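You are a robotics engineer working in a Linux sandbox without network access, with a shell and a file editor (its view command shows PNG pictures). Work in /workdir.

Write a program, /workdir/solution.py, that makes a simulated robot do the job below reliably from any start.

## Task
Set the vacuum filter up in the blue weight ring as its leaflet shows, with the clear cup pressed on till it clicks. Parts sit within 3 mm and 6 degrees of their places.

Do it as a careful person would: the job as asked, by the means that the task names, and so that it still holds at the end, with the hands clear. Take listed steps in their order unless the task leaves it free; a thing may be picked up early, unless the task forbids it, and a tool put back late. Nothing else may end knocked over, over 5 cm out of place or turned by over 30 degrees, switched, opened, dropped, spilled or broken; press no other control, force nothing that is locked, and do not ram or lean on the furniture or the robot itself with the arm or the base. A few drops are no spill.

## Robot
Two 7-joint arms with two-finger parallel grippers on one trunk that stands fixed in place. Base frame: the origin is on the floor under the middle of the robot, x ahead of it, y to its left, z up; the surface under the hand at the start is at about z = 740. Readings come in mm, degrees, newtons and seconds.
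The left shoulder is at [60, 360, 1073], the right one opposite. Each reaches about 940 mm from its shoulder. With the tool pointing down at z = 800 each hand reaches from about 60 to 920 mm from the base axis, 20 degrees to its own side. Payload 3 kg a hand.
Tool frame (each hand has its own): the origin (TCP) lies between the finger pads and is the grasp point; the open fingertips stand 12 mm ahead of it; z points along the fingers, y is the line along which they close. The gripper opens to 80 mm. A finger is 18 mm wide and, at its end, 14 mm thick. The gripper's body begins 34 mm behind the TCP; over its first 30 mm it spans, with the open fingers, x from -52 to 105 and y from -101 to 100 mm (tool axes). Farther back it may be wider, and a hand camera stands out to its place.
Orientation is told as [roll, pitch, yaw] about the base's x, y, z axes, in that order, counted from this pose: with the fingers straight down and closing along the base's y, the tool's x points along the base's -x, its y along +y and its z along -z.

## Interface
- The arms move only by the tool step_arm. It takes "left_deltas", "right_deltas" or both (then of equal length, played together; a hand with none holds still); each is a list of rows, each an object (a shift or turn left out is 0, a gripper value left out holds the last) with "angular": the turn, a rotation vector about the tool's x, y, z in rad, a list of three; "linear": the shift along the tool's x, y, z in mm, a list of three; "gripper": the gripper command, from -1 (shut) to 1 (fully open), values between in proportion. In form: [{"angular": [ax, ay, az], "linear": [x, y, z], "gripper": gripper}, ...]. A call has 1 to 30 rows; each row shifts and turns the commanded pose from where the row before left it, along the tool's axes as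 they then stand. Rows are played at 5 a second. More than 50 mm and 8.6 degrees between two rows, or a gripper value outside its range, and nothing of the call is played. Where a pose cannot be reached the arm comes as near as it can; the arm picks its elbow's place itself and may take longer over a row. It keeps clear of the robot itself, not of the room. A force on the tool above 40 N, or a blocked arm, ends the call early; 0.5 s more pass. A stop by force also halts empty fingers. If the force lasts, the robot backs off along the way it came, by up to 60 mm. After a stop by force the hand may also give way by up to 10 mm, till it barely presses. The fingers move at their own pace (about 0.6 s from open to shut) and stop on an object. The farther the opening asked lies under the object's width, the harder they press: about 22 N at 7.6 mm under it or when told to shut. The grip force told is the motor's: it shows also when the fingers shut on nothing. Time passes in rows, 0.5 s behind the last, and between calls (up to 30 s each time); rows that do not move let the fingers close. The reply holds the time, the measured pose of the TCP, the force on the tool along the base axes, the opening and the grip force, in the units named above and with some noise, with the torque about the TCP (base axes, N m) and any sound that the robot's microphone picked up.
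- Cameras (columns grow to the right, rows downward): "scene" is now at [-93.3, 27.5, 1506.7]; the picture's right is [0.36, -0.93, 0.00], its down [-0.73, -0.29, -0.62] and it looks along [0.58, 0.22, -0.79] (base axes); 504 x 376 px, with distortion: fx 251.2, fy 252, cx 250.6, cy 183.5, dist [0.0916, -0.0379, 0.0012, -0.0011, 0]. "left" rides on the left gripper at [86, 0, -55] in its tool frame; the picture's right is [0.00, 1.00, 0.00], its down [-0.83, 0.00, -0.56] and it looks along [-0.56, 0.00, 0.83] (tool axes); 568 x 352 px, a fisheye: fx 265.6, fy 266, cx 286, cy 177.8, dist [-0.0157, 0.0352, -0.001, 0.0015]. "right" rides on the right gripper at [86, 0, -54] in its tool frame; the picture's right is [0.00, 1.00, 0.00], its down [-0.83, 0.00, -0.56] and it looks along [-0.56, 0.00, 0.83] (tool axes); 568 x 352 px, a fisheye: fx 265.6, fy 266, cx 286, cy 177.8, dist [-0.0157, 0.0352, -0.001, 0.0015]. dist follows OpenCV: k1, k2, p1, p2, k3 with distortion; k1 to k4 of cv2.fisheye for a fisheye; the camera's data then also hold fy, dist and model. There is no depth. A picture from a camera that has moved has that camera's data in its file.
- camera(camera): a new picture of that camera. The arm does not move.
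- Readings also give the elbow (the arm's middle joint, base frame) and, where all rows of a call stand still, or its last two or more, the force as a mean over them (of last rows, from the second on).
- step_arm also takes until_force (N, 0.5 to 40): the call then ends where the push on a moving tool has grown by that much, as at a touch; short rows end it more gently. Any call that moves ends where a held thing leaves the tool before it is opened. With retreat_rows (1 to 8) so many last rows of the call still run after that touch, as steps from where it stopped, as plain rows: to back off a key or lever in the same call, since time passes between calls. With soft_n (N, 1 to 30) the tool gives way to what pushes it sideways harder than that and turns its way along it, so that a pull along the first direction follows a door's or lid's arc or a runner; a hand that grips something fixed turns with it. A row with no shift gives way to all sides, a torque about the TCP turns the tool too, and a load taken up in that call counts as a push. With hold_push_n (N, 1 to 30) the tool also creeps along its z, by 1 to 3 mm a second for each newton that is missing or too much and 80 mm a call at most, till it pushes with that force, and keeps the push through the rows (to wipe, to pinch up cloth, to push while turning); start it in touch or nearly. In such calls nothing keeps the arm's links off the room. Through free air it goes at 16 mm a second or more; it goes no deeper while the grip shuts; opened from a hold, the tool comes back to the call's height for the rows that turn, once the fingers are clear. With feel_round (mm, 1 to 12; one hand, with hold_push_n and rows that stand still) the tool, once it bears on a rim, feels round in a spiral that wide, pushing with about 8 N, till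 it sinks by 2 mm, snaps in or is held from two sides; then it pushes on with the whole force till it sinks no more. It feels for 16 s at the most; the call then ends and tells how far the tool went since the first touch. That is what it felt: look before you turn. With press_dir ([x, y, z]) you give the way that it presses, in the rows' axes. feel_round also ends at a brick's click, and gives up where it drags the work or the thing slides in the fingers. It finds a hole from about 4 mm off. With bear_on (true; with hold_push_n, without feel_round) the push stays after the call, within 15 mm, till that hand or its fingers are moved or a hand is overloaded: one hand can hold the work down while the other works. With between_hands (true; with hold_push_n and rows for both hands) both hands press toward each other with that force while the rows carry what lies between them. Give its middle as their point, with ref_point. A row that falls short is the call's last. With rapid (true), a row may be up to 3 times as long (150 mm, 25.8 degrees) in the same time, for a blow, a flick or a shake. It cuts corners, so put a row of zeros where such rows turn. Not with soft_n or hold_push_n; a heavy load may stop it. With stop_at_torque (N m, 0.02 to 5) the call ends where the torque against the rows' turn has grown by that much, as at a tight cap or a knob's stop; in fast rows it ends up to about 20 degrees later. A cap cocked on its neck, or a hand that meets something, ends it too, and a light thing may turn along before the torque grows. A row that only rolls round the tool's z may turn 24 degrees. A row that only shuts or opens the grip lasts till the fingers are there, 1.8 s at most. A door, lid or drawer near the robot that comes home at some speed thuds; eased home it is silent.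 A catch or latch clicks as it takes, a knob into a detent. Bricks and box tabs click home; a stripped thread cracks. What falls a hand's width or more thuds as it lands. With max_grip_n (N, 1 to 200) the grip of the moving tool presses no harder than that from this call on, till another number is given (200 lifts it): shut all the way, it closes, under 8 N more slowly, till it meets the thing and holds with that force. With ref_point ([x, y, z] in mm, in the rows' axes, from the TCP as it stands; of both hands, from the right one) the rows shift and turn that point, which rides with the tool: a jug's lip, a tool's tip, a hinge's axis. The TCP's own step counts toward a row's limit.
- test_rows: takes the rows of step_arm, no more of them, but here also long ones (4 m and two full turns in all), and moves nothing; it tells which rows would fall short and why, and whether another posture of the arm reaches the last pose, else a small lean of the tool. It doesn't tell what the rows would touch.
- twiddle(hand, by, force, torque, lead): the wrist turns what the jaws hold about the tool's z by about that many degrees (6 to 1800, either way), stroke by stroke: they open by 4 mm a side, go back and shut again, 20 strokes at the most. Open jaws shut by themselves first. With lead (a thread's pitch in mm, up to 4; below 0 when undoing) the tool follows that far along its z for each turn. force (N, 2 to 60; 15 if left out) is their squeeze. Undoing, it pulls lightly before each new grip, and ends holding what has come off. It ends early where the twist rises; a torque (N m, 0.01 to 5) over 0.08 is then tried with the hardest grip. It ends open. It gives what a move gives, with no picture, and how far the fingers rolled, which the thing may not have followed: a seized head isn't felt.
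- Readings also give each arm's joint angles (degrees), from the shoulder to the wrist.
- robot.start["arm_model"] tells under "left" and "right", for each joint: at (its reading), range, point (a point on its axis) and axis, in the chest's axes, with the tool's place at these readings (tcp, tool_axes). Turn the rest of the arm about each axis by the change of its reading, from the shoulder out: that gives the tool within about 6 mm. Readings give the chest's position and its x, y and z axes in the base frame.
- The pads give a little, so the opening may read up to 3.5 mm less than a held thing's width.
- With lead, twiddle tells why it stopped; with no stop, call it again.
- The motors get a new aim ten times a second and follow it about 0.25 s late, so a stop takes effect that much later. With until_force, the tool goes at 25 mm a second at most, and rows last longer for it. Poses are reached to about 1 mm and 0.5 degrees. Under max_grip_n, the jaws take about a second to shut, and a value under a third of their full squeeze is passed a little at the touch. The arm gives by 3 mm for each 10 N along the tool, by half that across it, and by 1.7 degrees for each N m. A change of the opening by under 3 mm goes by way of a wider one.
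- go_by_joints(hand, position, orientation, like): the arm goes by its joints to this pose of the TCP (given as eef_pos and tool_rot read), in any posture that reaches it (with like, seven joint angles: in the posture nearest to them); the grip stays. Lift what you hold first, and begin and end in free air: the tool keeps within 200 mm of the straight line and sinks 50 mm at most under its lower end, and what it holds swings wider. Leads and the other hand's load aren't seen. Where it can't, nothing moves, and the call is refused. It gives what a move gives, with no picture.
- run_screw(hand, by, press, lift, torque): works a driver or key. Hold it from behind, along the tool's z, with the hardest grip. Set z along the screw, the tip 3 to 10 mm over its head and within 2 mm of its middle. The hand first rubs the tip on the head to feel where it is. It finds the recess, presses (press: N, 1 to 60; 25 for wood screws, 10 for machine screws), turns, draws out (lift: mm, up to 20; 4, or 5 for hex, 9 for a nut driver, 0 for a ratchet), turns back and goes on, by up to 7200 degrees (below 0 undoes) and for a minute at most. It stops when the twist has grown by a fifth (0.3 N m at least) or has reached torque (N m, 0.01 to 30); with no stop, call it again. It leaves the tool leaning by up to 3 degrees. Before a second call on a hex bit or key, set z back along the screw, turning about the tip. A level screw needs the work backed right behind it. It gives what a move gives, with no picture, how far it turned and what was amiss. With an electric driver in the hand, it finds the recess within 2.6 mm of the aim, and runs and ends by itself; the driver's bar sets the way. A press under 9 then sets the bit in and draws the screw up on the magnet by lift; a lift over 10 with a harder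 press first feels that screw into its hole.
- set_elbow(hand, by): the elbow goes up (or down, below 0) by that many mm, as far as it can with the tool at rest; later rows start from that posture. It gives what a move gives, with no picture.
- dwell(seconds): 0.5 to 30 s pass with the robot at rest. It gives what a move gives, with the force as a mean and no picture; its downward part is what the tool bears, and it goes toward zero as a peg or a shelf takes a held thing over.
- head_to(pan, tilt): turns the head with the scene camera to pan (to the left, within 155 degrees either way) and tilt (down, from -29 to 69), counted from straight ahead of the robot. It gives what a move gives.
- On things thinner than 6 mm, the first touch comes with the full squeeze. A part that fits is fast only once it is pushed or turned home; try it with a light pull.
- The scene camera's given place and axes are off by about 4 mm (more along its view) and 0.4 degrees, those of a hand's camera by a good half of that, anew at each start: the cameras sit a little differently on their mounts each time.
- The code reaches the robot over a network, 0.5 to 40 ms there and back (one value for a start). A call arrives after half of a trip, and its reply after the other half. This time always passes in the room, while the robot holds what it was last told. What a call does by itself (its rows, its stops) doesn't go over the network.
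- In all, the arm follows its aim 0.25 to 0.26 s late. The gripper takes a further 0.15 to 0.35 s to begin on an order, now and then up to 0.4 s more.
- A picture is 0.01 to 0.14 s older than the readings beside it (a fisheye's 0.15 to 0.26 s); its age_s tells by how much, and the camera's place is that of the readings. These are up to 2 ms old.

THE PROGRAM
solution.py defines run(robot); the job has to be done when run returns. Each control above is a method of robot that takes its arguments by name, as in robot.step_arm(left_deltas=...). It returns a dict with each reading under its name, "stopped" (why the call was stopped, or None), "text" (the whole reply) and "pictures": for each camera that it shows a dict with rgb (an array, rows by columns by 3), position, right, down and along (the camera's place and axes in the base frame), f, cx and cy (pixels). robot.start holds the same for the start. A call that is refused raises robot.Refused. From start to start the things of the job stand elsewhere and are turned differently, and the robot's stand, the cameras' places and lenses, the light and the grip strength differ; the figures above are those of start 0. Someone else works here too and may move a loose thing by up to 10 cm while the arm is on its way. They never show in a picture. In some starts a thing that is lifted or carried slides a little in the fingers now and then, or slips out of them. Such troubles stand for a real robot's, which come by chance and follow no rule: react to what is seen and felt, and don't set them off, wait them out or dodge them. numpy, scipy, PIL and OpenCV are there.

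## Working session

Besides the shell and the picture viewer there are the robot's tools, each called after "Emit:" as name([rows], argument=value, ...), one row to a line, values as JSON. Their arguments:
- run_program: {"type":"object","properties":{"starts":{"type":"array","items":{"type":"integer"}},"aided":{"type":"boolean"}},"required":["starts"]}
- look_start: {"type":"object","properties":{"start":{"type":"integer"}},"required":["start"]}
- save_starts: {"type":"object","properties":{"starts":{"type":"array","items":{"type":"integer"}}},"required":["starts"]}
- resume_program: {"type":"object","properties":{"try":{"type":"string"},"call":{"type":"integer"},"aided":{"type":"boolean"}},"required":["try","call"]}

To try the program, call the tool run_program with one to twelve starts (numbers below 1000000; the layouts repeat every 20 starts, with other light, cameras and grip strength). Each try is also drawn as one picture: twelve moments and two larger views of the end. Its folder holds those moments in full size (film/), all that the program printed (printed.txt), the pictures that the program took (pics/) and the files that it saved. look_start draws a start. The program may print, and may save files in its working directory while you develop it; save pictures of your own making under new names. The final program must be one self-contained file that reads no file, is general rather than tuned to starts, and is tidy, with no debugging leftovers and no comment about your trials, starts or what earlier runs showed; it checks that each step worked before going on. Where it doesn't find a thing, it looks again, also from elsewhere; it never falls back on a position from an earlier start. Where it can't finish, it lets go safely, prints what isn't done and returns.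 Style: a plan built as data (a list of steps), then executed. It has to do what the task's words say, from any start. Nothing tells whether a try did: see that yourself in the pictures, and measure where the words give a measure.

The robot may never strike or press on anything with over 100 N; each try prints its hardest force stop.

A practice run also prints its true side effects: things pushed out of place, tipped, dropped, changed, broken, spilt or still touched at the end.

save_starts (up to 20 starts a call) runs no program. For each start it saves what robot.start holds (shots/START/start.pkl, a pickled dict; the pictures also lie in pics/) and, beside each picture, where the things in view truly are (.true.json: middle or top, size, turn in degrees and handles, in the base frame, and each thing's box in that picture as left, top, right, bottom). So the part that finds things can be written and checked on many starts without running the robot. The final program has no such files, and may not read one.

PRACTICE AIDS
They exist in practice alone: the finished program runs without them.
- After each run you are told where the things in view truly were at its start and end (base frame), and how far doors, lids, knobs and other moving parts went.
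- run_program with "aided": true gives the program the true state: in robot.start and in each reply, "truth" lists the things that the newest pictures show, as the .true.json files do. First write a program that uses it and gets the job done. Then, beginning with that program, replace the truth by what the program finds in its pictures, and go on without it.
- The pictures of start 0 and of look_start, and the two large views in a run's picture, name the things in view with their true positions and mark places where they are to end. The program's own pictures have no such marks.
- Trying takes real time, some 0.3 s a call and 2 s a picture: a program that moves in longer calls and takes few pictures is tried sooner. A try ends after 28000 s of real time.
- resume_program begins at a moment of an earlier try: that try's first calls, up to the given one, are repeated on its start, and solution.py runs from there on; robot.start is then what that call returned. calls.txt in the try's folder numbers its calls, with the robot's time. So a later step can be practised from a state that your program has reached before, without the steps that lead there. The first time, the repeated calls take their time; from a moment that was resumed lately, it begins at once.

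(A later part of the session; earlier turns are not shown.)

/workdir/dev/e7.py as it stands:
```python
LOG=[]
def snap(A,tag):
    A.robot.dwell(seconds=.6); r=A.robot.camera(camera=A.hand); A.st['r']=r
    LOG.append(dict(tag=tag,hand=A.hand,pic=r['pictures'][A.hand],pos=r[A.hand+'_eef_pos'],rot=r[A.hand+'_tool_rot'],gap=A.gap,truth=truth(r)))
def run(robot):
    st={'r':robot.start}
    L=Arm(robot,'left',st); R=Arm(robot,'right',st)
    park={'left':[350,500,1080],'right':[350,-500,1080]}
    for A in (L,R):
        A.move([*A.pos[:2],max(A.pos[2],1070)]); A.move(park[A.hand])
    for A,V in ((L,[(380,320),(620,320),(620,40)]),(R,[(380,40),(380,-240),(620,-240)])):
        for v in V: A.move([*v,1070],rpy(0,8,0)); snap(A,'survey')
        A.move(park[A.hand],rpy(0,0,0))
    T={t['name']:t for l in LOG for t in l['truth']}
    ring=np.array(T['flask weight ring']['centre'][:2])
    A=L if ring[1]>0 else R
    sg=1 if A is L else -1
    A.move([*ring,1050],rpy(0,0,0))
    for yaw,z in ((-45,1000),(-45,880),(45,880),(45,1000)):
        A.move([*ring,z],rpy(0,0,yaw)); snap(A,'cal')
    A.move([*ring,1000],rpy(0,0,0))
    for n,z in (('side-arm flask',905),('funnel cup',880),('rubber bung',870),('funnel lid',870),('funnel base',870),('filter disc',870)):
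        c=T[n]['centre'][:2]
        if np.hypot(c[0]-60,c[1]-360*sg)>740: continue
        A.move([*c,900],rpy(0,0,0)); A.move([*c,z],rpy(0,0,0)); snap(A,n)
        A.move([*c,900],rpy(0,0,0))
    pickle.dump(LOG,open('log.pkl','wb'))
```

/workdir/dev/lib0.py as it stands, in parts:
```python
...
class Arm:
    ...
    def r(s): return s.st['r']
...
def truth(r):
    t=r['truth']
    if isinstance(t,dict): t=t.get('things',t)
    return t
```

```bash
cd /workdir && cat dev/cam.py dev/c4.py dev/mon.py dev/tab.py dev/prof.py; cat dev/e6.py; cat dev/e5.py; cat dev/e4.py
```

```text
import json,cv2,glob,numpy as np
from scipy.spatial.transform import Rotation as Rot
from scipy.optimize import least_squares
from scipy import ndimage as ndi
def load(f):
    d=json.load(open(f[:-4]+'.json')); d['rgb']=cv2.imread(f)[:,:,::-1].copy(); d['file']=f; return d
class Cam:
    def __init__(s,p,delta=np.zeros(6)):
        s.p=p; s.rgb=p['rgb']; s.img=p['rgb'].astype(np.float32); s.set(delta)
    def set(s,delta):
        p=s.p
        R=np.array([p['right'],p['down'],p['along']]).T
        s.C=np.array(p['position'])+R@delta[:3]
        s.R=R@Rot.from_rotvec(np.radians(delta[3:6])).as_matrix()
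    def proj(s,P):
        p=s.p; q=(np.asarray(P,float)-s.C)@s.R
        k=p['dist']
        r=np.hypot(q[...,0],q[...,1])+1e-9
        th=np.arctan2(r,q[...,2]); t2=th*th
        d=th*(1+t2*(k[0]+t2*(k[1]+t2*(k[2]+t2*k[3]))))/r
        return np.stack([p['f']*d*q[...,0]+p['cx'],p['fy']*d*q[...,1]+p['cy']],-1)
    def sample(s,uv,img=None):
        img=s.img if img is None else img
        sh=uv.shape[:-1]; uv=uv.astype(np.float32).reshape(sh[0],-1,2)
        return cv2.remap(img,uv[...,0],uv[...,1],cv2.INTER_CUBIC).reshape(*sh,-1)
def circ(c,r,n=90):
    a=np.linspace(0,2*np.pi,n,endpoint=False)
    return np.stack([c[0]+r*np.cos(a),c[1]+r*np.sin(a),np.full(n,c[2])],-1)
def edges(cam,c,r,w=4,n=90):
    uv=cam.proj(circ(c,r,n)); t=np.roll(uv,-1,0)-np.roll(uv,1,0); t/=np.linalg.norm(t,axis=1)[:,None]
    nn=np.stack([t[:,1],-t[:,0]],-1)
    o=np.arange(-w,w+.01,.25)
    S=cam.sample(uv[:,None]+o[None,:,None]*nn[:,None])
    ch=S-S.mean(-1,keepdims=True)*0.7
    g=np.linalg.norm(ndi.gaussian_filter1d(ch,2,axis=1,order=1),axis=-1)
    i=g.argmax(1); ok=(uv[:,0]>8)&(uv[:,0]<560)&(uv[:,1]>6)&(uv[:,1]<346)&(i>0)&(i<len(o)-1)
    j=np.clip(i,1,len(o)-2);k=np.arange(n);a,b,c=g[k,j-1],g[k,j],g[k,j+1];f=np.clip(.5*(a-c)/(a-2*b+c-1e-9),-1,1)*.25
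    return uv+(o[i]+f)[:,None]*nn,nn,ok,g.max(1)
import sys,re; sys.path.insert(0,'dev')
from cam import *
from lib0 import rpy
np.set_printoptions(suppress=True,linewidth=150)
F5=sorted(glob.glob('runs/005_start0/pics/*right.png'))[1:]
L=[l for l in open('runs/005_start0/printed.txt') if 'dwell' in l]
M=Rot.from_euler('xyz',[-34.2,0,90],degrees=True).as_matrix(); m=np.array([85.7,0,-53.6])
def mk(f,l):
    p=np.array(eval(re.search(r'pos (\[.*?\])',l)[1])); R=rpy(*eval(re.search(r'rot (\[.*?\])',l)[1]))
    d=load(f); d['position']=p+R@m; d['right'],d['down'],d['along']=(R@M).T
    return Cam(d)
for name,n,lens,zw in [('5',12,0,1),('5',12,1,1),('5 all',15,0,0),('5 all',15,1,0)]:
  cams=[mk(f,l) for f,l in zip(F5[:n],L)]
  x=np.array([0,0,0,0,0,0,508,156,765.5,59.,0,0,0])
  def setc(c,y):
    c.set(y[:6]); c.p['f']=265.6*(1+y[10]/100);c.p['fy']=266*(1+y[10]/100);c.p['cx']=286+y[11];c.p['cy']=177.8+y[12]
  for it,w in enumerate([8,5,3,2,2]):
    obs=[]
    o=x[6:]
    for c in cams:
        setc(c,x); e,nn,ok,g=edges(c,o[:3],o[3],w)
        P=circ(o[:3],o[3]); v=c.C-P; far=(((P-o[:3])*v).sum(1))<0
        obs.append((c,e,nn,ok&far))
    def res(dx,split=False):
        out=[]; y=x+dx; o=y[6:]
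        for c,e,nn,ok in obs:
            setc(c,y)
            out.append(((c.proj(circ(o[:3],o[3]))-e)*nn).sum(1)[ok])
        if split: return out
        return np.concatenate(out+[y[:3]/3,y[3:6]/.3,[(y[8]-765.7)*zw],y[10:]*(.3 if lens else 1000)])
    x=x+least_squares(res,np.zeros(13),loss='soft_l1',f_scale=.3).x
  print(name,lens,np.round(x,2), 'mount',np.round(m+M@x[:3],2))
  print('   ',np.round([np.median(abs(r)) for r in res(0*x,True)],2))
import sys,cv2,numpy as np
# mon.py out cols scale rot files...
out,cols,sc,rot=sys.argv[1],int(sys.argv[2]),float(sys.argv[3]),int(sys.argv[4])
ims=[]
for f in sys.argv[5:]:
    im=cv2.imread(f)
    if rot: im=im[::-1,::-1]
    im=cv2.resize(im,None,fx=sc,fy=sc,interpolation=cv2.INTER_CUBIC)
    cv2.putText(im,f.split('/')[-1][:-4],(5,15),0,0.5,(0,255,255),1)
    ims.append(im)
h=max(i.shape[0] for i in ims);w=max(i.shape[1] for i in ims)
rows=(len(ims)+cols-1)//cols
o=np.zeros((rows*h,cols*w,3),np.uint8)
for k,i in enumerate(ims): o[k//cols*h:k//cols*h+i.shape[0],k%cols*w:k%cols*w+i.shape[1]]=i
cv2.imwrite(out,o)
import json,pickle,glob
names=['flask weight ring','side-arm flask','rubber bung','funnel base','sieve plate','filter disc','funnel lid','funnel cup','funnel stand']
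for s in range(20):
    T={}
    for c in ['scene','left','right']:
        for t in json.load(open(f'shots/{s}/pics/000_{c}.true.json'))['things']:
            T.setdefault(t['name'],t)
    d=pickle.load(open(f'shots/{s}/start.pkl','rb'))
    print('==',s,d['left_eef_pos'],d['right_eef_pos'],d['head pan, tilt'],d['chest position'],d['pictures']['scene']['rgb'].shape,d['pictures']['right']['rgb'].shape, d['pictures']['right']['f'])
    for n in names:
        t=T.get(n)
        print('   ',n,t and (t['centre'],t['size'],t['yaw'],t['tilt'],t['foot_top_z']))
    print('    other:',[(n,t['centre']) for n,t in T.items() if n not in names])
import sys; sys.path.insert(0,'dev')
from cam import *
def side(cam,c,rmax,z0,z1,sc=8,gain=1.0):
    d=np.array(c[:2])-cam.C[:2]; d/=np.linalg.norm(d); u=np.array([d[1],-d[0],0])
    r=np.arange(-rmax,rmax,1/sc); z=np.arange(z1,z0,-1/sc)
    P=np.array([c[0],c[1],0])+r[None,:,None]*u+z[:,None,None]*np.array([0,0,1.])
    im=cam.sample(cam.proj(P)); im=np.clip((im-im.mean())*gain+128,0,255).astype(np.uint8)
    for zz in range(int(np.ceil(z0/10))*10,int(z1),10):
        y=int((z1-zz)*sc); cv2.line(im,(0,y),(12,y),(255,255,0),1); cv2.putText(im,str(zz),(14,y+4),0,.4,(255,255,0),1)
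    for rr in range(-int(rmax/10)*10,int(rmax),10):
        xx=int((rr+rmax)*sc); cv2.line(im,(xx,0),(xx,12),(255,255,0),1); cv2.putText(im,str(rr),(xx-8,24),0,.4,(255,255,0),1)
    return im
def overlay(cam,c,circles,sc=6,half=70,gain=1.,draw=True):
    uv0=cam.proj(np.array([c[0],c[1],np.mean([z for r,z in circles])]))
    g=np.stack(np.meshgrid(np.arange(-half,half,1/sc),np.arange(-half,half,1/sc)),-1)
    im=cam.sample(uv0-g); m=np.median(im); im=np.clip((im-m)*gain+128 if gain!=1 else im,0,255).astype(np.uint8)
    cols=[(255,255,0),(255,0,255),(0,255,255),(255,80,0),(0,255,0),(255,255,255),(255,0,0)]
    for k,(r,z) in enumerate(circles):
        for q in (uv0-cam.proj(circ([c[0],c[1],z],r,36))+half)*sc:
            if draw: cv2.circle(im,(int(round(q[0])),int(round(q[1]))),1,cols[k%7],-1)
    return im
def save(f,ims,cols):
    h=max(i.shape[0] for i in ims);w=max(i.shape[1] for i in ims)
    rows=(len(ims)+cols-1)//cols
    o=np.zeros((rows*h,cols*w,3),np.uint8)
    for k,i in enumerate(ims): o[k//cols*h:k//cols*h+i.shape[0],k%cols*w:k%cols*w+i.shape[1]]=i
    cv2.imwrite(f,o[:,:,::-1])
CAM=np.array([86,0,-54.]); AL=np.array([-0.561,0,0.828])
Z={'linear':[0,0,0]}
T={}
def upd(r):
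    for t in truth(r): T[t['name']]=t
def tr(n): t=T.get(n); return t and (t['centre'],t['tilt'],t['foot_top_z'])
def fix(A,p,R,n=4,tol=.45):
    for i in range(n):
        A.rows([Z,Z])
        if np.linalg.norm((A.pos-p)[:2])<tol: break
        A.move(p,R)
def snap(A):
    A.st['r']=A.robot.dwell(seconds=.5); r=A.robot.camera(camera=A.hand); upd(r)
def sh(A,tag):
    r=A.r;h=A.hand
    print(tag,r[h+'_eef_pos'],r[h+'_tool_rot'],'F',r[h+'_ft_force'],'gap',r[h+'_finger_gap'],r[h+'_grip_force'],[l[:60] for l in r['text'].split('\n') if not l.startswith(('left','right','chest','head','time'))])
def run(robot):
    st={'r':robot.start}; upd(robot.start)
    L=Arm(robot,'left',st); R=Arm(robot,'right',st)
    off=np.array([-1.3,-.9])
    ring=np.array([508,156])+off
    def watch(z):
        Rw=rpy(0,-50,-90); L.move(np.array([ring[0],ring[1],z])-Rw@(CAM+AL*250),Rw)
    def job(A,name,xy,zg,w,zc,zend,yaw=0,f=6,push=0,dst=ring,film=True):
        R0=rpy(0,0,yaw); xy=np.array(xy)+off
        A.move([*A.pos[:2],max(A.pos[2],zc)],R0)
        A.move([*xy,max(A.pos[2],zc)],R0,grip=min(1,(w+24)/40-1)); A.move([*xy,zg+60],R0); snap(A)
        A.move([*xy,zg+25],R0); fix(A,[*xy,zg+25],R0); A.move([*xy,zg],R0,step=8,until_force=8); sh(A,name+' down')
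        A.rows([{'gripper':-1}]); A.rows([Z,Z]); sh(A,'grip'); snap(A)
        A.move([*xy,zg+45],R0,step=15); A.move([*xy,zc],R0,step=30); st['r']=robot.dwell(seconds=1); sh(A,'lifted'); snap(A); print(tr(name))
        A.move([*dst,zc],R0,step=30); fix(A,[*dst,zc],R0); snap(A); sh(A,'over')
        if film: snap(L)
        print(tr(name))
        r=A.move([*dst,zend],R0,step=3,until_force=f); sh(A,'touch'); snap(A); sh(A,'after'); print(tr(name))
        if film: snap(L)
        for pf in push:
            r=A.move(A.pos-[0,0,12],R0,step=1,until_force=pf); sh(A,'push %s'%pf); snap(A); sh(A,'after'); print(tr(name))
        A.rows([{'gripper':min(1,(w+24)/40-1)}]); A.rows([Z]); sh(A,'open')
        A.move([*dst,A.pos[2]+50],R0,step=15); snap(A)
        if film: snap(L)
        print(name,tr(name),tr('side-arm flask'),tr('funnel base'))
    R0=rpy(0,0,0)
    R.move([*ring,932],R0,step=10); R.rows([{'gripper':-1}]); R.rows([Z,Z]); sh(R,'grip')
    for i in range(4):
        R.move(R.pos+[0,0,2],R0,step=1,until_force=6); sh(R,'pull'); snap(R); sh(R,'  '); print(tr('funnel cup'),tr('funnel base'),tr('rubber bung'),tr('side-arm flask'))
    snap(L)
    R.move(R.pos-[0,0,14],R0,step=1,until_force=6); sh(R,'back'); snap(R); print(tr('funnel cup'),tr('funnel base'),tr('rubber bung'),tr('side-arm flask'))
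    R.rows([{'gripper':1}]); R.move([*ring,1020],R0,step=20)
    L.move([500,460,1080],rpy(0,0,0)); R.move([500,-200,1050]); L.move([366,199,1020],rpy(0,0,0))
    job(L,'funnel lid',[366,199],764,15,1000,960,f=4,push=[6],film=False)
CAM=np.array([86,0,-54.]); AL=np.array([-0.561,0,0.828])
Z={'linear':[0,0,0]}
T={}
def upd(r):
    for t in truth(r): T[t['name']]=t
def tr(n): t=T.get(n); return t and (t['centre'],t['tilt'],t['foot_top_z'])
def fix(A,p,R,n=4,tol=.45):
    for i in range(n):
        A.rows([Z,Z])
        if np.linalg.norm((A.pos-p)[:2])<tol: break
        A.move(p,R)
def snap(A):
    A.st['r']=A.robot.dwell(seconds=.5); r=A.robot.camera(camera=A.hand); upd(r)
def sh(A,tag):
    r=A.r;h=A.hand
    print(tag,r[h+'_eef_pos'],r[h+'_tool_rot'],'F',r[h+'_ft_force'],'gap',r[h+'_finger_gap'],r[h+'_grip_force'],[l[:60] for l in r['text'].split('\n') if not l.startswith(('left','right','chest','head','time'))])
def run(robot):
    st={'r':robot.start}; upd(robot.start)
    L=Arm(robot,'left',st); R=Arm(robot,'right',st)
    off=np.array([-1.3,-.9])
    ring=np.array([508,156])+off
    def watch(z):
        Rw=rpy(0,-50,-90); L.move(np.array([ring[0],ring[1],z])-Rw@(CAM+AL*250),Rw)
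    def job(A,name,xy,zg,w,zc,zend,yaw=0,f=6,push=0,dst=ring,film=True):
        R0=rpy(0,0,yaw); xy=np.array(xy)+off
        A.move([*A.pos[:2],max(A.pos[2],zc)],R0)
        A.move([*xy,max(A.pos[2],zc)],R0,grip=min(1,(w+24)/40-1)); A.move([*xy,zg+60],R0); snap(A)
        A.move([*xy,zg+25],R0); fix(A,[*xy,zg+25],R0); A.move([*xy,zg],R0,step=8,until_force=8); sh(A,name+' down')
        A.rows([{'gripper':-1}]); A.rows([Z,Z]); sh(A,'grip'); snap(A)
        A.move([*xy,zg+45],R0,step=15); A.move([*xy,zc],R0,step=30); st['r']=robot.dwell(seconds=1); sh(A,'lifted'); snap(A); print(tr(name))
        A.move([*dst,zc],R0,step=30); fix(A,[*dst,zc],R0); snap(A); sh(A,'over')
        if film: snap(L)
        print(tr(name))
        r=A.move([*dst,zend],R0,step=3,until_force=f); sh(A,'touch'); snap(A); sh(A,'after'); print(tr(name))
        if film: snap(L)
        for pf in push:
            r=A.move(A.pos-[0,0,12],R0,step=1,until_force=pf); sh(A,'push %s'%pf); snap(A); sh(A,'after'); print(tr(name))
        A.rows([{'gripper':min(1,(w+24)/40-1)}]); A.rows([Z]); sh(A,'open')
        A.move([*dst,A.pos[2]+50],R0,step=15); snap(A)
        if film: snap(L)
        print(name,tr(name),tr('side-arm flask'),tr('funnel base'))
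    Rw=rpy(0,-45,-90); L.move(np.array([ring[0],ring[1],895])-Rw@(CAM+AL*220),Rw)
    job(R,'sieve plate',[547,-50],801.5,44,930,890,f=3,push=[])
    job(R,'filter disc',[472,-48],802,44,930,890,f=3,push=[])
    L.move([500,460,1080],rpy(0,0,0));Rw=rpy(0,-45,-90); R.move([500,-50,1000]); L.move(np.array([ring[0],ring[1],895])-Rw@(CAM+AL*260),Rw)
    job(R,'funnel cup',[653,155],790,48,980,915,f=4,push=[8,12,16,20,25])
CAM=np.array([86,0,-54.]); AL=np.array([-0.561,0,0.828])
Z={'linear':[0,0,0]}
T={}
def upd(r):
    for t in truth(r): T[t['name']]=t
def tr(n): t=T[n]; return (t['centre'],t['tilt'],t['foot_top_z'])
def fix(A,p,R,n=4,tol=.45):
    for i in range(n):
        A.rows([Z,Z])
        if np.linalg.norm((A.pos-p)[:2])<tol: break
        A.move(p,R)
def snap(A):
    A.st['r']=A.robot.dwell(seconds=.5); r=A.robot.camera(camera=A.hand); upd(r)
def sh(A,tag):
    r=A.r;h=A.hand
    print(tag,r[h+'_eef_pos'],r[h+'_tool_rot'],'F',r[h+'_ft_force'],'gap',r[h+'_finger_gap'],r[h+'_grip_force'],r['stopped'],[l for l in r['text'].split('\n') if not l.startswith(('left','right','chest','head','time'))])
def run(robot):
    st={'r':robot.start}; upd(robot.start)
    L=Arm(robot,'left',st); R=Arm(robot,'right',st)
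    off=np.array([-1.3,-.9])
    ring=np.array([508,156])+off
    def watch(z):
        Rw=rpy(0,-50,-90); L.move(np.array([ring[0],ring[1],z])-Rw@(CAM+AL*250),Rw)
    L.move([500,460,1080]); 
    def job(A,name,xy,zg,w,zc,zend,yaw=0,f=6,push=0,dst=ring,film=True):
        R0=rpy(0,0,yaw); xy=np.array(xy)+off
        A.move([*A.pos[:2],max(A.pos[2],zc)],R0)
        A.move([*xy,max(A.pos[2],zc)],R0,grip=min(1,(w+24)/40-1)); A.move([*xy,zg+60],R0); snap(A)
        A.move([*xy,zg+25],R0); fix(A,[*xy,zg+25],R0); A.move([*xy,zg],R0,step=8,until_force=8); sh(A,name+' down')
        A.rows([{'gripper':-1}]); A.rows([Z,Z]); sh(A,'grip'); snap(A)
        A.move([*xy,zg+45],R0,step=15); A.move([*xy,zc],R0,step=30); st['r']=robot.dwell(seconds=1); sh(A,'lifted'); snap(A); print(tr(name))
        A.move([*dst,zc],R0,step=30); fix(A,[*dst,zc],R0); snap(A); sh(A,'over')
        if film: snap(L)
        print(tr(name))
        r=A.move([*dst,zend],R0,step=3,until_force=f); sh(A,'touch'); snap(A); sh(A,'after'); print(tr(name))
        if film: snap(L)
        for pf in push:
            r=A.move(A.pos-[0,0,12],R0,step=1,until_force=pf); sh(A,'push %s'%pf); snap(A); sh(A,'after'); print(tr(name))
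        A.rows([{'gripper':min(1,(w+24)/40-1)}]); A.rows([Z]); sh(A,'open')
        A.move([*dst,A.pos[2]+50],R0,step=15); snap(A)
        if film: snap(L)
        print(name,tr(name),tr('side-arm flask'),tr('flask weight ring'))
    watch(800)
    job(R,'side-arm flask',[679,51.5],837,28,930,830,push=[5])
    R.move([500,-100,1000]); L.move([500,430,1050],rpy(0,0,0))
    job(L,'rubber bung',[430,353],762,36,900,855,yaw=-45,push=[5,8],film=False)
    L.move([500,460,1080],rpy(0,0,0)); watch(870)
    job(R,'funnel base',[625,-52],800,59,950,870,push=[5,8])
```

```bash
cd /workdir && rm -rf runs/009_* && python3 - <<'E'
s=open('dev/e7.py').read()
s=s.replace("""    A.robot.dwell(seconds=.6); r=A.robot.camera(camera=A.hand); A.st['r']=r
    LOG.append(dict(tag=tag,hand=A.hand,pic=r['pictures'][A.hand],pos=r[A.hand+'_eef_pos'],rot=r[A.hand+'_tool_rot'],gap=A.gap,truth=truth(r)))""",
"""    q=A.st['r']=A.robot.dwell(seconds=.6); r=A.robot.camera(camera=A.hand)
    LOG.append(dict(tag=tag,hand=A.hand,pic=dict(r['pictures'][A.hand]),pos=q[A.hand+'_eef_pos'],rot=q[A.hand+'_tool_rot'],gap=A.gap,truth=truth(r)))""")
s=s.replace("    pickle.dump(LOG","    LOG.append(dict(tag='start',truth=truth(robot.start),pics={k:dict(v) for k,v in robot.start['pictures'].items()}))\n    pickle.dump(LOG")
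s=s.replace("        c=T[n]['centre'][:2]\n","        if n not in T: continue\n        c=T[n]['centre'][:2]\n")
open('dev/e7.py','w').write(s)
E
cat dev/lib0.py dev/e7.py > solution.py
```

```text
(no output)
```

Emit:
run_program(starts=[20], aided=true)

```text
start 20: the program ran to its end; ended at 73 s after 68 calls; force stops 0; side effects: none; picture: runs/010_start20/film.png
truly, at the start (base frame, mm): flask weight ring middle [508.0, 156.0, 753.0], turned -25.0 degrees; side-arm flask middle [679.0, 49.0, 792.0], turned -92.0 degrees; rubber bung middle [430.0, 353.0, 751.0], turned -78.0 degrees; funnel base middle [625.0, -52.0, 776.0], turned -91.0 degrees; sieve plate middle [547.0, -50.0, 792.0], turned -91.0 degrees; filter disc middle [472.0, -49.0, 793.0], turned -91.0 degrees; funnel lid middle [366.0, 199.0, 753.0], turned 107.0 degrees; funnel cup middle [653.0, 155.0, 774.0], turned 59.0 degrees; exhaust poppet middle [526.0, 430.0, 757.0], turned -90.0 degrees; pump vane middle [575.0, 430.0, 771.0], turned -90.0 degrees; exhaust cap middle [430.0, 560.0, 755.0], turned -90.0 degrees; drive coupling middle [495.0, 540.0, 750.0], turned -90.0 degrees; pump vane middle [622.0, 430.0, 771.0], turned -90.0 degrees; rotor stand middle [600.0, 430.0, 753.0], turned -90.0 degrees; funnel stand middle [547.0, -50.0, 765.0], turned -91.0 degrees; brass thumb nut middle [495.0, 605.0, 748.0], turned -90.0 degrees
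truly, at the end (base frame, mm): flask weight ring middle [508.0, 156.0, 753.0], turned -25.0 degrees; side-arm flask middle [721.0, 131.0, 792.0], turned -91.0 degrees; rubber bung middle [430.0, 353.0, 751.0], turned -78.0 degrees; funnel base middle [625.0, -52.0, 776.0], turned -91.0 degrees; sieve plate middle [547.0, -50.0, 792.0], turned -91.0 degrees; filter disc middle [472.0, -49.0, 793.0], turned -91.0 degrees; funnel lid middle [366.0, 199.0, 753.0], turned 107.0 degrees; funnel cup middle [653.0, 155.0, 774.0], turned 59.0 degrees; funnel stand middle [547.0, -50.0, 765.0], turned -91.0 degrees; tails jar middle [520.0, -175.0, 761.0], turned -90.0 degrees; main jar middle [490.0, -255.0, 761.0], turned -90.0 degrees; cold pack middle [405.0, -290.0, 751.0], turned -90.0 degrees; shipping label middle [615.0, -300.0, 815.0], turned -90.0 degrees; heads jar middle [490.0, -335.0, 761.0], turned -90.0 degrees; label feeder middle [641.0, -300.0, 777.0], turned -90.0 degrees; brown carton left bottom flap middle [428.0, -495.0, 748.0], turned to 0.0 degrees (shut 90.0, open 0.0)
truly, parts that move: brown carton left bottom flap turns from 90 (shut) to 0 (open) degrees: 0 at the start, 0 to 0 on the way, 0 at the end; brown carton front bottom flap turns from 90 (shut) to 0 (open) degrees: 0 at the start, 0 to 0 on the way, 0 at the end; brown carton left wall turns from 90 (shut) to 0 (open) degrees: 2 at the start, 2 to 2 on the way, 2 at the end; brown carton back bottom flap turns from 90 (shut) to 0 (open) degrees: 0 at the start, 0 to 0 on the way, 0 at the end
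```

Emit:
run_program(starts=[21,22,23,24,25,26,27,28,29,30], aided=true)

```text
start 21: the program ran to its end; ended at 72 s after 68 calls; force stops 0; side effects: none; picture: runs/011_start21/film.png
truly, at the start (base frame, mm): flask weight ring middle [515.0, -54.0, 753.0], turned 176.0 degrees; side-arm flask middle [415.0, 103.0, 792.0], turned -68.0 degrees; rubber bung middle [311.0, -136.0, 751.0], turned 44.0 degrees; funnel base middle [589.0, -205.0, 776.0], turned -73.0 degrees; sieve plate middle [515.0, -228.0, 792.0], turned -73.0 degrees; filter disc middle [443.0, -251.0, 793.0], turned -73.0 degrees; funnel lid middle [340.0, 205.0, 753.0], turned 132.0 degrees; funnel cup middle [332.0, -44.0, 774.0], turned -104.0 degrees; shipping label middle [515.0, -450.0, 815.0], turned -90.0 degrees; tails jar middle [420.0, -325.0, 761.0], turned -90.0 degrees; label feeder middle [541.0, -450.0, 777.0], turned -90.0 degrees; main jar middle [390.0, -405.0, 761.0], turned -90.0 degrees; funnel stand middle [515.0, -228.0, 765.0], turned -73.0 degrees; slotted rotor middle [574.0, 280.0, 782.0], turned -90.0 degrees; pump vane middle [522.0, 280.0, 771.0], turned -90.0 degrees; heads jar middle [390.0, -485.0, 761.0], turned -90.0 degrees
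truly, at the end (base frame, mm): flask weight ring middle [515.0, -54.0, 753.0], turned 176.0 degrees; side-arm flask middle [415.0, 103.0, 792.0], turned -68.0 degrees; rubber bung middle [311.0, -136.0, 751.0], turned 44.0 degrees; funnel base middle [589.0, -205.0, 776.0], turned -73.0 degrees; sieve plate middle [515.0, -228.0, 792.0], turned -73.0 degrees; filter disc middle [443.0, -251.0, 793.0], turned -73.0 degrees; funnel lid middle [340.0, 205.0, 753.0], turned 132.0 degrees; funnel cup middle [332.0, -44.0, 774.0], turned -104.0 degrees; tails jar middle [420.0, -325.0, 761.0], turned -90.0 degrees; funnel stand middle [515.0, -228.0, 765.0], turned -73.0 degrees; main jar middle [390.0, -405.0, 761.0], turned -90.0 degrees; shipping label middle [515.0, -450.0, 815.0], turned -90.0 degrees; label feeder middle [541.0, -450.0, 777.0], turned -90.0 degrees; cold pack middle [305.0, -440.0, 751.0], turned -90.0 degrees; heads jar middle [390.0, -485.0, 761.0], turned -90.0 degrees; inlet strainer middle [330.0, 490.0, 752.0], turned -90.0 degrees
truly, parts that move: brown carton left bottom flap turns from 90 (shut) to 0 (open) degrees: 0 at the start, 0 to 0 on the way, 0 at the end; brown carton left wall turns from 90 (shut) to 0 (open) degrees: 2 at the start, 2 to 2 on the way, 2 at the end

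start 22: the program ran to its end; ended at 72 s after 63 calls; force stops 0; side effects: none; picture: runs/011_start22/film.png
truly, at the start (base frame, mm): flask weight ring middle [513.0, 44.0, 753.0], turned 161.0 degrees; side-arm flask middle [653.0, 115.0, 792.0], turned 119.0 degrees; rubber bung middle [446.0, 236.0, 751.0], turned 96.0 degrees; funnel base middle [620.0, -134.0, 776.0], turned -89.0 degrees; sieve plate middle [542.0, -135.0, 792.0], turned -89.0 degrees; filter disc middle [467.0, -136.0, 793.0], turned -89.0 degrees; funnel lid middle [388.0, -143.0, 753.0], turned 91.0 degrees; funnel cup middle [339.0, 29.0, 774.0], turned 29.0 degrees; slotted rotor middle [624.0, 330.0, 782.0], turned -90.0 degrees; pump vane middle [572.0, 330.0, 771.0], turned -90.0 degrees; pump vane middle [525.0, 330.0, 771.0], turned -90.0 degrees; rotor stand middle [550.0, 330.0, 753.0], turned -90.0 degrees; funnel stand middle [542.0, -135.0, 765.0], turned -89.0 degrees; exhaust poppet middle [476.0, 330.0, 757.0], turned -90.0 degrees; shipping label middle [565.0, -400.0, 815.0], turned -90.0 degrees; tails jar middle [470.0, -275.0, 761.0], turned -90.0 degrees
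truly, at the end (base frame, mm): flask weight ring middle [513.0, 44.0, 753.0], turned 161.0 degrees; side-arm flask middle [653.0, 115.0, 792.0], turned 119.0 degrees; rubber bung middle [446.0, 236.0, 751.0], turned 96.0 degrees; funnel base middle [620.0, -134.0, 776.0], turned -89.0 degrees; sieve plate middle [542.0, -135.0, 792.0], turned -89.0 degrees; filter disc middle [467.0, -136.0, 793.0], turned -89.0 degrees; funnel lid middle [388.0, -143.0, 753.0], turned 91.0 degrees; funnel cup middle [339.0, 29.0, 774.0], turned 29.0 degrees; funnel stand middle [542.0, -135.0, 765.0], turned -89.0 degrees; tails jar middle [470.0, -275.0, 761.0], turned -90.0 degrees; main jar middle [440.0, -355.0, 761.0], turned -90.0 degrees; shipping label middle [565.0, -400.0, 815.0], turned -90.0 degrees; cold pack middle [355.0, -390.0, 751.0], turned -90.0 degrees; label feeder middle [591.0, -400.0, 777.0], turned -90.0 degrees; heads jar middle [440.0, -435.0, 761.0], turned -90.0 degrees; brown carton left bottom flap middle [378.0, -595.0, 748.0], turned to 0.0 degrees (shut 90.0, open 0.0)
truly, parts that move: brown carton left bottom flap turns from 90 (shut) to 0 (open) degrees: 0 at the start, 0 to 0 on the way, 0 at the end; brown carton front bottom flap turns from 90 (shut) to 0 (open) degrees: 0 at the start, 0 to 0 on the way, 0 at the end; brown carton left wall turns from 90 (shut) to 0 (open) degrees: 2 at the start, 2 to 2 on the way, 2 at the end

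start 23: the program ran to its end; ended at 79 s after 68 calls; force stops 0; side effects: none; picture: runs/011_start23/film.png
truly, at the start (base frame, mm): flask weight ring middle [542.0, -42.0, 753.0], turned -71.0 degrees; side-arm flask middle [427.0, 104.0, 792.0], turned 29.0 degrees; rubber bung middle [421.0, -87.0, 751.0], turned -22.0 degrees; funnel base middle [592.0, -215.0, 776.0], turned -98.0 degrees; sieve plate middle [515.0, -204.0, 792.0], turned -98.0 degrees; filter disc middle [441.0, -193.0, 793.0], turned -98.0 degrees; funnel lid middle [320.0, 135.0, 753.0], turned -162.0 degrees; funnel cup middle [318.0, -93.0, 774.0], turned 64.0 degrees; tails jar middle [420.0, -325.0, 761.0], turned -90.0 degrees; funnel stand middle [515.0, -204.0, 765.0], turned -98.0 degrees; shipping label middle [515.0, -450.0, 815.0], turned -90.0 degrees; slotted rotor middle [574.0, 280.0, 782.0], turned -90.0 degrees; pump vane middle [522.0, 280.0, 771.0], turned -90.0 degrees; main jar middle [390.0, -405.0, 761.0], turned -90.0 degrees; pump vane middle [475.0, 280.0, 771.0], turned -90.0 degrees; label feeder middle [541.0, -450.0, 777.0], turned -90.0 degrees
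truly, at the end (base frame, mm): flask weight ring middle [542.0, -42.0, 753.0], turned -71.0 degrees; side-arm flask middle [427.0, 104.0, 792.0], turned 29.0 degrees; rubber bung middle [421.0, -87.0, 751.0], turned -22.0 degrees; funnel base middle [592.0, -215.0, 776.0], turned -98.0 degrees; sieve plate middle [515.0, -204.0, 792.0], turned -98.0 degrees; filter disc middle [441.0, -193.0, 793.0], turned -98.0 degrees; funnel lid middle [320.0, 135.0, 753.0], turned -162.0 degrees; funnel cup middle [318.0, -93.0, 774.0], turned 64.0 degrees; funnel stand middle [515.0, -204.0, 765.0], turned -98.0 degrees; tails jar middle [420.0, -325.0, 761.0], turned -90.0 degrees; main jar middle [390.0, -405.0, 761.0], turned -90.0 degrees; shipping label middle [515.0, -450.0, 815.0], turned -90.0 degrees; label feeder middle [541.0, -450.0, 777.0], turned -90.0 degrees; cold pack middle [305.0, -440.0, 751.0], turned -90.0 degrees; heads jar middle [390.0, -485.0, 761.0], turned -90.0 degrees; inlet strainer middle [330.0, 490.0, 752.0], turned -90.0 degrees
truly, parts that move: brown carton left bottom flap turns from 90 (shut) to 0 (open) degrees: 0 at the start, 0 to 0 on the way, 0 at the end; brown carton left wall turns from 90 (shut) to 0 (open) degrees: 2 at the start, 2 to 2 on the way, 2 at the end

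start 24: the program ran to its end; ended at 78 s after 68 calls; force stops 0; side effects: none; picture: runs/011_start24/film.png
truly, at the start (base frame, mm): flask weight ring middle [316.0, 46.0, 753.0], turned -24.0 degrees; side-arm flask middle [486.0, 38.0, 792.0], turned 51.0 degrees; rubber bung middle [286.0, -118.0, 751.0], turned -86.0 degrees; funnel base middle [585.0, -111.0, 776.0], turned -84.0 degrees; sieve plate middle [508.0, -119.0, 792.0], turned -84.0 degrees; filter disc middle [433.0, -127.0, 793.0], turned -84.0 degrees; funnel lid middle [360.0, 211.0, 753.0], turned 94.0 degrees; funnel cup middle [619.0, 93.0, 774.0], turned 44.0 degrees; slotted rotor middle [574.0, 330.0, 782.0], turned -90.0 degrees; pump vane middle [522.0, 330.0, 771.0], turned -90.0 degrees; pump vane middle [475.0, 330.0, 771.0], turned -90.0 degrees; rotor stand middle [500.0, 330.0, 753.0], turned -90.0 degrees; exhaust poppet middle [426.0, 330.0, 757.0], turned -90.0 degrees; shipping label middle [515.0, -400.0, 815.0], turned -90.0 degrees; funnel stand middle [508.0, -119.0, 765.0], turned -84.0 degrees; rotary vane stage leaflet middle [778.0, 520.0, 873.0], turned -90.0 degrees
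truly, at the end (base frame, mm): flask weight ring middle [316.0, 46.0, 753.0], turned -24.0 degrees; side-arm flask middle [486.0, 38.0, 792.0], turned 51.0 degrees; rubber bung middle [286.0, -118.0, 751.0], turned -86.0 degrees; funnel base middle [585.0, -111.0, 776.0], turned -84.0 degrees; sieve plate middle [508.0, -119.0, 792.0], turned -84.0 degrees; filter disc middle [433.0, -127.0, 793.0], turned -84.0 degrees; funnel lid middle [360.0, 211.0, 753.0], turned 94.0 degrees; funnel cup middle [619.0, 93.0, 774.0], turned 44.0 degrees; funnel stand middle [508.0, -119.0, 765.0], turned -84.0 degrees; tails jar middle [420.0, -275.0, 761.0], turned -90.0 degrees; main jar middle [390.0, -355.0, 761.0], turned -90.0 degrees; shipping label middle [515.0, -400.0, 815.0], turned -90.0 degrees; label feeder middle [541.0, -400.0, 777.0], turned -90.0 degrees; heads jar middle [390.0, -435.0, 761.0], turned -90.0 degrees; cold pack middle [305.0, -390.0, 751.0], turned -90.0 degrees; brown carton left bottom flap middle [328.0, -595.0, 748.0], turned to 0.0 degrees (shut 90.0, open 0.0)
truly, parts that move: brown carton left bottom flap turns from 90 (shut) to 0 (open) degrees: 0 at the start, 0 to 0 on the way, 0 at the end; brown carton left wall turns from 90 (shut) to 0 (open) degrees: 2 at the start, 2 to 2 on the way, 2 at the end; brown carton front bottom flap turns from 90 (shut) to 0 (open) degrees: 0 at the start, 0 to 0 on the way, 0 at the end

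start 25: the program ran to its end; ended at 79 s after 68 calls; force stops 0; side effects: none; picture: runs/011_start25/film.png
truly, at the start (base frame, mm): flask weight ring middle [434.0, -119.0, 753.0], turned 11.0 degrees; side-arm flask middle [576.0, -68.0, 792.0], turned 144.0 degrees; rubber bung middle [287.0, -148.0, 751.0], turned 5.0 degrees; funnel base middle [592.0, -287.0, 776.0], turned -99.0 degrees; sieve plate middle [515.0, -275.0, 792.0], turned -99.0 degrees; filter disc middle [441.0, -263.0, 793.0], turned -99.0 degrees; funnel lid middle [311.0, 207.0, 753.0], turned -125.0 degrees; funnel cup middle [393.0, 68.0, 774.0], turned -92.0 degrees; shipping label middle [515.0, -500.0, 815.0], turned -90.0 degrees; funnel stand middle [515.0, -275.0, 765.0], turned -99.0 degrees; tails jar middle [420.0, -375.0, 761.0], turned -90.0 degrees; label feeder middle [541.0, -500.0, 777.0], turned -90.0 degrees; pump vane middle [475.0, 230.0, 771.0], turned -90.0 degrees; pump vane middle [522.0, 230.0, 771.0], turned -90.0 degrees; exhaust poppet middle [426.0, 230.0, 757.0], turned -90.0 degrees; slotted rotor middle [574.0, 230.0, 782.0], turned -90.0 degrees
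truly, at the end (base frame, mm): flask weight ring middle [434.0, -119.0, 753.0], turned 11.0 degrees; side-arm flask middle [576.0, -68.0, 792.0], turned 144.0 degrees; rubber bung middle [287.0, -148.0, 751.0], turned 5.0 degrees; funnel base middle [592.0, -287.0, 776.0], turned -99.0 degrees; sieve plate middle [515.0, -275.0, 792.0], turned -99.0 degrees; filter disc middle [441.0, -263.0, 793.0], turned -99.0 degrees; funnel lid middle [311.0, 207.0, 753.0], turned -125.0 degrees; funnel cup middle [393.0, 68.0, 774.0], turned -92.0 degrees; funnel stand middle [515.0, -275.0, 765.0], turned -99.0 degrees; tails jar middle [420.0, -375.0, 761.0], turned -90.0 degrees; main jar middle [390.0, -455.0, 761.0], turned -90.0 degrees; shipping label middle [515.0, -500.0, 815.0], turned -90.0 degrees; label feeder middle [541.0, -500.0, 777.0], turned -90.0 degrees; cold pack middle [305.0, -490.0, 751.0], turned -90.0 degrees; heads jar middle [390.0, -535.0, 761.0], turned -90.0 degrees; inlet strainer middle [330.0, 440.0, 752.0], turned -90.0 degrees

start 26: the program ran to its end; ended at 74 s after 63 calls; force stops 0; side effects: none; picture: runs/011_start26/film.png
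truly, at the start (base frame, mm): flask weight ring middle [615.0, -116.0, 753.0], turned -98.0 degrees; side-arm flask middle [491.0, -196.0, 792.0], turned 82.0 degrees; rubber bung middle [735.0, -180.0, 751.0], turned 161.0 degrees; funnel base middle [753.0, -292.0, 776.0], turned -96.0 degrees; sieve plate middle [676.0, -284.0, 792.0], turned -96.0 degrees; filter disc middle [601.0, -275.0, 793.0], turned -96.0 degrees; funnel lid middle [533.0, 54.0, 753.0], turned -136.0 degrees; funnel cup middle [747.0, -18.0, 774.0], turned -97.0 degrees; tails jar middle [570.0, -375.0, 761.0], turned -90.0 degrees; main jar middle [540.0, -455.0, 761.0], turned -90.0 degrees; shipping label middle [665.0, -500.0, 815.0], turned -90.0 degrees; funnel stand middle [676.0, -284.0, 765.0], turned -96.0 degrees; pump vane middle [672.0, 230.0, 771.0], turned -90.0 degrees; pump vane middle [625.0, 230.0, 771.0], turned -90.0 degrees; slotted rotor middle [724.0, 230.0, 782.0], turned -90.0 degrees; rotor stand middle [650.0, 230.0, 753.0], turned -90.0 degrees
truly, at the end (base frame, mm): flask weight ring middle [615.0, -116.0, 753.0], turned -98.0 degrees; side-arm flask middle [491.0, -196.0, 792.0], turned 82.0 degrees; rubber bung middle [735.0, -180.0, 751.0], turned 161.0 degrees; funnel base middle [753.0, -292.0, 776.0], turned -96.0 degrees; sieve plate middle [676.0, -284.0, 792.0], turned -96.0 degrees; filter disc middle [601.0, -275.0, 793.0], turned -96.0 degrees; funnel lid middle [533.0, 54.0, 753.0], turned -136.0 degrees; funnel cup middle [747.0, -18.0, 774.0], turned -97.0 degrees; funnel stand middle [676.0, -284.0, 765.0], turned -96.0 degrees; tails jar middle [570.0, -375.0, 761.0], turned -90.0 degrees; main jar middle [540.0, -455.0, 761.0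], turned -90.0 degrees; shipping label middle [665.0, -500.0, 815.0], turned -90.0 degrees; label feeder middle [691.0, -500.0, 777.0], turned -90.0 degrees; cold pack middle [455.0, -490.0, 751.0], turned -90.0 degrees; heads jar middle [540.0, -535.0, 761.0], turned -90.0 degrees; inlet strainer middle [480.0, 440.0, 752.0], turned -90.0 degrees

start 27: the program ran to its end; ended at 70 s after 63 calls; force stops 0; side effects: none; picture: runs/011_start27/film.png
truly, at the start (base frame, mm): flask weight ring middle [609.0, 42.0, 753.0], turned -10.0 degrees; side-arm flask middle [744.0, 168.0, 792.0], turned 81.0 degrees; rubber bung middle [483.0, 148.0, 751.0], turned 13.0 degrees; funnel base middle [635.0, -128.0, 776.0], turned -92.0 degrees; sieve plate middle [557.0, -126.0, 792.0], turned -92.0 degrees; filter disc middle [482.0, -124.0, 793.0], turned -92.0 degrees; funnel lid middle [539.0, 278.0, 753.0], turned 12.0 degrees; funnel cup middle [594.0, 174.0, 774.0], turned -34.0 degrees; funnel stand middle [557.0, -126.0, 765.0], turned -92.0 degrees; tails jar middle [570.0, -225.0, 761.0], turned -90.0 degrees; main jar middle [540.0, -305.0, 761.0], turned -90.0 degrees; pump vane middle [625.0, 380.0, 771.0], turned -90.0 degrees; exhaust poppet middle [576.0, 380.0, 757.0], turned -90.0 degrees; cold pack middle [455.0, -340.0, 751.0], turned -90.0 degrees; pump vane middle [672.0, 380.0, 771.0], turned -90.0 degrees; shipping label middle [665.0, -350.0, 815.0], turned -90.0 degrees
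truly, at the end (base frame, mm): flask weight ring middle [609.0, 42.0, 753.0], turned -10.0 degrees; side-arm flask middle [744.0, 168.0, 792.0], turned 81.0 degrees; rubber bung middle [483.0, 148.0, 751.0], turned 13.0 degrees; funnel base middle [635.0, -128.0, 776.0], turned -92.0 degrees; sieve plate middle [557.0, -126.0, 792.0], turned -92.0 degrees; filter disc middle [482.0, -124.0, 793.0], turned -92.0 degrees; funnel lid middle [539.0, 278.0, 753.0], turned 12.0 degrees; funnel cup middle [594.0, 174.0, 774.0], turned -34.0 degrees; funnel stand middle [557.0, -126.0, 765.0], turned -92.0 degrees; tails jar middle [570.0, -225.0, 761.0], turned -90.0 degrees; main jar middle [540.0, -305.0, 761.0], turned -90.0 degrees; cold pack middle [455.0, -340.0, 751.0], turned -90.0 degrees; heads jar middle [540.0, -385.0, 761.0], turned -90.0 degrees; shipping label middle [665.0, -350.0, 815.0], turned -90.0 degrees; label feeder middle [691.0, -350.0, 777.0], turned -90.0 degrees; brown carton left bottom flap middle [478.0, -545.0, 748.0], turned to 0.0 degrees (shut 90.0, open 0.0)
truly, parts that move: brown carton left bottom flap turns from 90 (shut) to 0 (open) degrees: 0 at the start, 0 to 0 on the way, 0 at the end; brown carton front bottom flap turns from 90 (shut) to 0 (open) degrees: 0 at the start, 0 to 0 on the way, 0 at the end; brown carton left wall turns from 90 (shut) to 0 (open) degrees: 2 at the start, 2 to 2 on the way, 2 at the end

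start 28: the program ran to its end; ended at 75 s after 63 calls; force stops 0; side effects: none; picture: runs/011_start28/film.png
truly, at the start (base frame, mm): flask weight ring middle [489.0, -50.0, 753.0], turned 165.0 degrees; side-arm flask middle [662.0, 4.0, 792.0], turned -168.0 degrees; rubber bung middle [731.0, -183.0, 751.0], turned -4.0 degrees; funnel base middle [661.0, -252.0, 776.0], turned -103.0 degrees; sieve plate middle [585.0, -234.0, 792.0], turned -103.0 degrees; filter disc middle [512.0, -216.0, 793.0], turned -103.0 degrees; funnel lid middle [512.0, 112.0, 753.0], turned -44.0 degrees; funnel cup middle [613.0, 139.0, 774.0], turned 76.0 degrees; pump vane middle [625.0, 280.0, 771.0], turned -90.0 degrees; pump vane middle [672.0, 280.0, 771.0], turned -90.0 degrees; slotted rotor middle [724.0, 280.0, 782.0], turned -90.0 degrees; exhaust poppet middle [576.0, 280.0, 757.0], turned -90.0 degrees; rotor stand middle [650.0, 280.0, 753.0], turned -90.0 degrees; funnel stand middle [585.0, -234.0, 765.0], turned -103.0 degrees; tails jar middle [570.0, -325.0, 761.0], turned -90.0 degrees; main jar middle [540.0, -405.0, 761.0], turned -90.0 degrees
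truly, at the end (base frame, mm): flask weight ring middle [489.0, -50.0, 753.0], turned 165.0 degrees; side-arm flask middle [626.0, -71.0, 792.0], turned -169.0 degrees; rubber bung middle [731.0, -183.0, 751.0], turned -4.0 degrees; funnel base middle [661.0, -252.0, 776.0], turned -103.0 degrees; sieve plate middle [585.0, -234.0, 792.0], turned -103.0 degrees; filter disc middle [512.0, -216.0, 793.0], turned -103.0 degrees; funnel lid middle [512.0, 112.0, 753.0], turned -44.0 degrees; funnel cup middle [613.0, 139.0, 774.0], turned 76.0 degrees; funnel stand middle [585.0, -234.0, 765.0], turned -103.0 degrees; tails jar middle [570.0, -325.0, 761.0], turned -90.0 degrees; main jar middle [540.0, -405.0, 761.0], turned -90.0 degrees; cold pack middle [455.0, -440.0, 751.0], turned -90.0 degrees; shipping label middle [665.0, -450.0, 815.0], turned -90.0 degrees; heads jar middle [540.0, -485.0, 761.0], turned -90.0 degrees; label feeder middle [691.0, -450.0, 777.0], turned -90.0 degrees; inlet strainer middle [480.0, 490.0, 752.0], turned -90.0 degrees
truly, parts that move: brown carton left bottom flap turns from 90 (shut) to 0 (open) degrees: 0 at the start, 0 to 0 on the way, 0 at the end

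start 29: the program ran to its end; ended at 75 s after 68 calls; force stops 0; side effects: none; picture: runs/011_start29/film.png
truly, at the start (base frame, mm): flask weight ring middle [570.0, 90.0, 753.0], turned -101.0 degrees; side-arm flask middle [731.0, 105.0, 792.0], turned -130.0 degrees; rubber bung middle [384.0, 270.0, 751.0], turned 166.0 degrees; funnel base middle [591.0, -61.0, 776.0], turned -61.0 degrees; sieve plate middle [523.0, -99.0, 792.0], turned -61.0 degrees; filter disc middle [457.0, -135.0, 793.0], turned -61.0 degrees; funnel lid middle [474.0, 259.0, 753.0], turned 150.0 degrees; funnel cup middle [441.0, 146.0, 774.0], turned -54.0 degrees; funnel stand middle [523.0, -99.0, 765.0], turned -61.0 degrees; tails jar middle [520.0, -225.0, 761.0], turned -90.0 degrees; pump vane middle [575.0, 380.0, 771.0], turned -90.0 degrees; exhaust poppet middle [526.0, 380.0, 757.0], turned -90.0 degrees; pump vane middle [622.0, 380.0, 771.0], turned -90.0 degrees; rotor stand middle [600.0, 380.0, 753.0], turned -90.0 degrees; shipping label middle [615.0, -350.0, 815.0], turned -90.0 degrees; slotted rotor middle [674.0, 380.0, 782.0], turned -90.0 degrees
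truly, at the end (base frame, mm): flask weight ring middle [570.0, 90.0, 753.0], turned -101.0 degrees; side-arm flask middle [731.0, 105.0, 792.0], turned -130.0 degrees; rubber bung middle [384.0, 270.0, 751.0], turned 166.0 degrees; funnel base middle [591.0, -61.0, 776.0], turned -61.0 degrees; sieve plate middle [523.0, -99.0, 792.0], turned -61.0 degrees; filter disc middle [457.0, -135.0, 793.0], turned -61.0 degrees; funnel lid middle [474.0, 259.0, 753.0], turned 150.0 degrees; funnel cup middle [441.0, 146.0, 774.0], turned -54.0 degrees; funnel stand middle [523.0, -99.0, 765.0], turned -61.0 degrees; tails jar middle [520.0, -225.0, 761.0], turned -90.0 degrees; main jar middle [490.0, -305.0, 761.0], turned -90.0 degrees; cold pack middle [405.0, -340.0, 751.0], turned -90.0 degrees; shipping label middle [615.0, -350.0, 815.0], turned -90.0 degrees; heads jar middle [490.0, -385.0, 761.0], turned -90.0 degrees; label feeder middle [641.0, -350.0, 777.0], turned -90.0 degrees; brown carton left bottom flap middle [428.0, -545.0, 748.0], turned to 0.0 degrees (shut 90.0, open 0.0)
truly, parts that move: brown carton left bottom flap turns from 90 (shut) to 0 (open) degrees: 0 at the start, 0 to 0 on the way, 0 at the end; brown carton front bottom flap turns from 90 (shut) to 0 (open) degrees: 0 at the start, 0 to 0 on the way, 0 at the end; brown carton left wall turns from 90 (shut) to 0 (open) degrees: 2 at the start, 2 to 2 on the way, 2 at the end

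start 30: the program ran to its end; ended at 75 s after 68 calls; force stops 0; side effects: none; picture: runs/011_start30/film.png
truly, at the start (base frame, mm): flask weight ring middle [570.0, -49.0, 753.0], turned 89.0 degrees; side-arm flask middle [476.0, 161.0, 792.0], turned -50.0 degrees; rubber bung middle [367.0, 144.0, 751.0], turned -139.0 degrees; funnel base middle [538.0, -215.0, 776.0], turned -105.0 degrees; sieve plate middle [462.0, -196.0, 792.0], turned -105.0 degrees; filter disc middle [390.0, -176.0, 793.0], turned -105.0 degrees; funnel lid middle [360.0, -37.0, 753.0], turned -128.0 degrees; funnel cup middle [320.0, 246.0, 774.0], turned -95.0 degrees; slotted rotor middle [574.0, 280.0, 782.0], turned -90.0 degrees; pump vane middle [522.0, 280.0, 771.0], turned -90.0 degrees; pump vane middle [475.0, 280.0, 771.0], turned -90.0 degrees; rotor stand middle [500.0, 280.0, 753.0], turned -90.0 degrees; shipping label middle [515.0, -450.0, 815.0], turned -90.0 degrees; tails jar middle [420.0, -325.0, 761.0], turned -90.0 degrees; funnel stand middle [462.0, -196.0, 765.0], turned -105.0 degrees; exhaust poppet middle [426.0, 280.0, 757.0], turned -90.0 degrees
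truly, at the end (base frame, mm): flask weight ring middle [570.0, -49.0, 753.0], turned 89.0 degrees; side-arm flask middle [476.0, 161.0, 792.0], turned -50.0 degrees; rubber bung middle [367.0, 144.0, 751.0], turned -139.0 degrees; funnel base middle [538.0, -215.0, 776.0], turned -105.0 degrees; sieve plate middle [462.0, -196.0, 792.0], turned -105.0 degrees; filter disc middle [390.0, -176.0, 793.0], turned -105.0 degrees; funnel lid middle [360.0, -37.0, 753.0], turned -128.0 degrees; funnel cup middle [320.0, 246.0, 774.0], turned -95.0 degrees; funnel stand middle [462.0, -196.0, 765.0], turned -105.0 degrees; tails jar middle [420.0, -325.0, 761.0], turned -90.0 degrees; main jar middle [390.0, -405.0, 761.0], turned -90.0 degrees; shipping label middle [515.0, -450.0, 815.0], turned -90.0 degrees; cold pack middle [305.0, -440.0, 751.0], turned -90.0 degrees; inlet strainer middle [330.0, 490.0, 752.0], turned -90.0 degrees; brass thumb nut middle [395.0, 515.0, 748.0], turned -90.0 degrees; exhaust cap middle [330.0, 410.0, 755.0], turned -90.0 degrees
truly, parts that move: brown carton left bottom flap turns from 90 (shut) to 0 (open) degrees: 0 at the start, 0 to 0 on the way, 0 at the end; brown carton left wall turns from 90 (shut) to 0 (open) degrees: 2 at the start, 2 to 2 on the way, 2 at the end
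```

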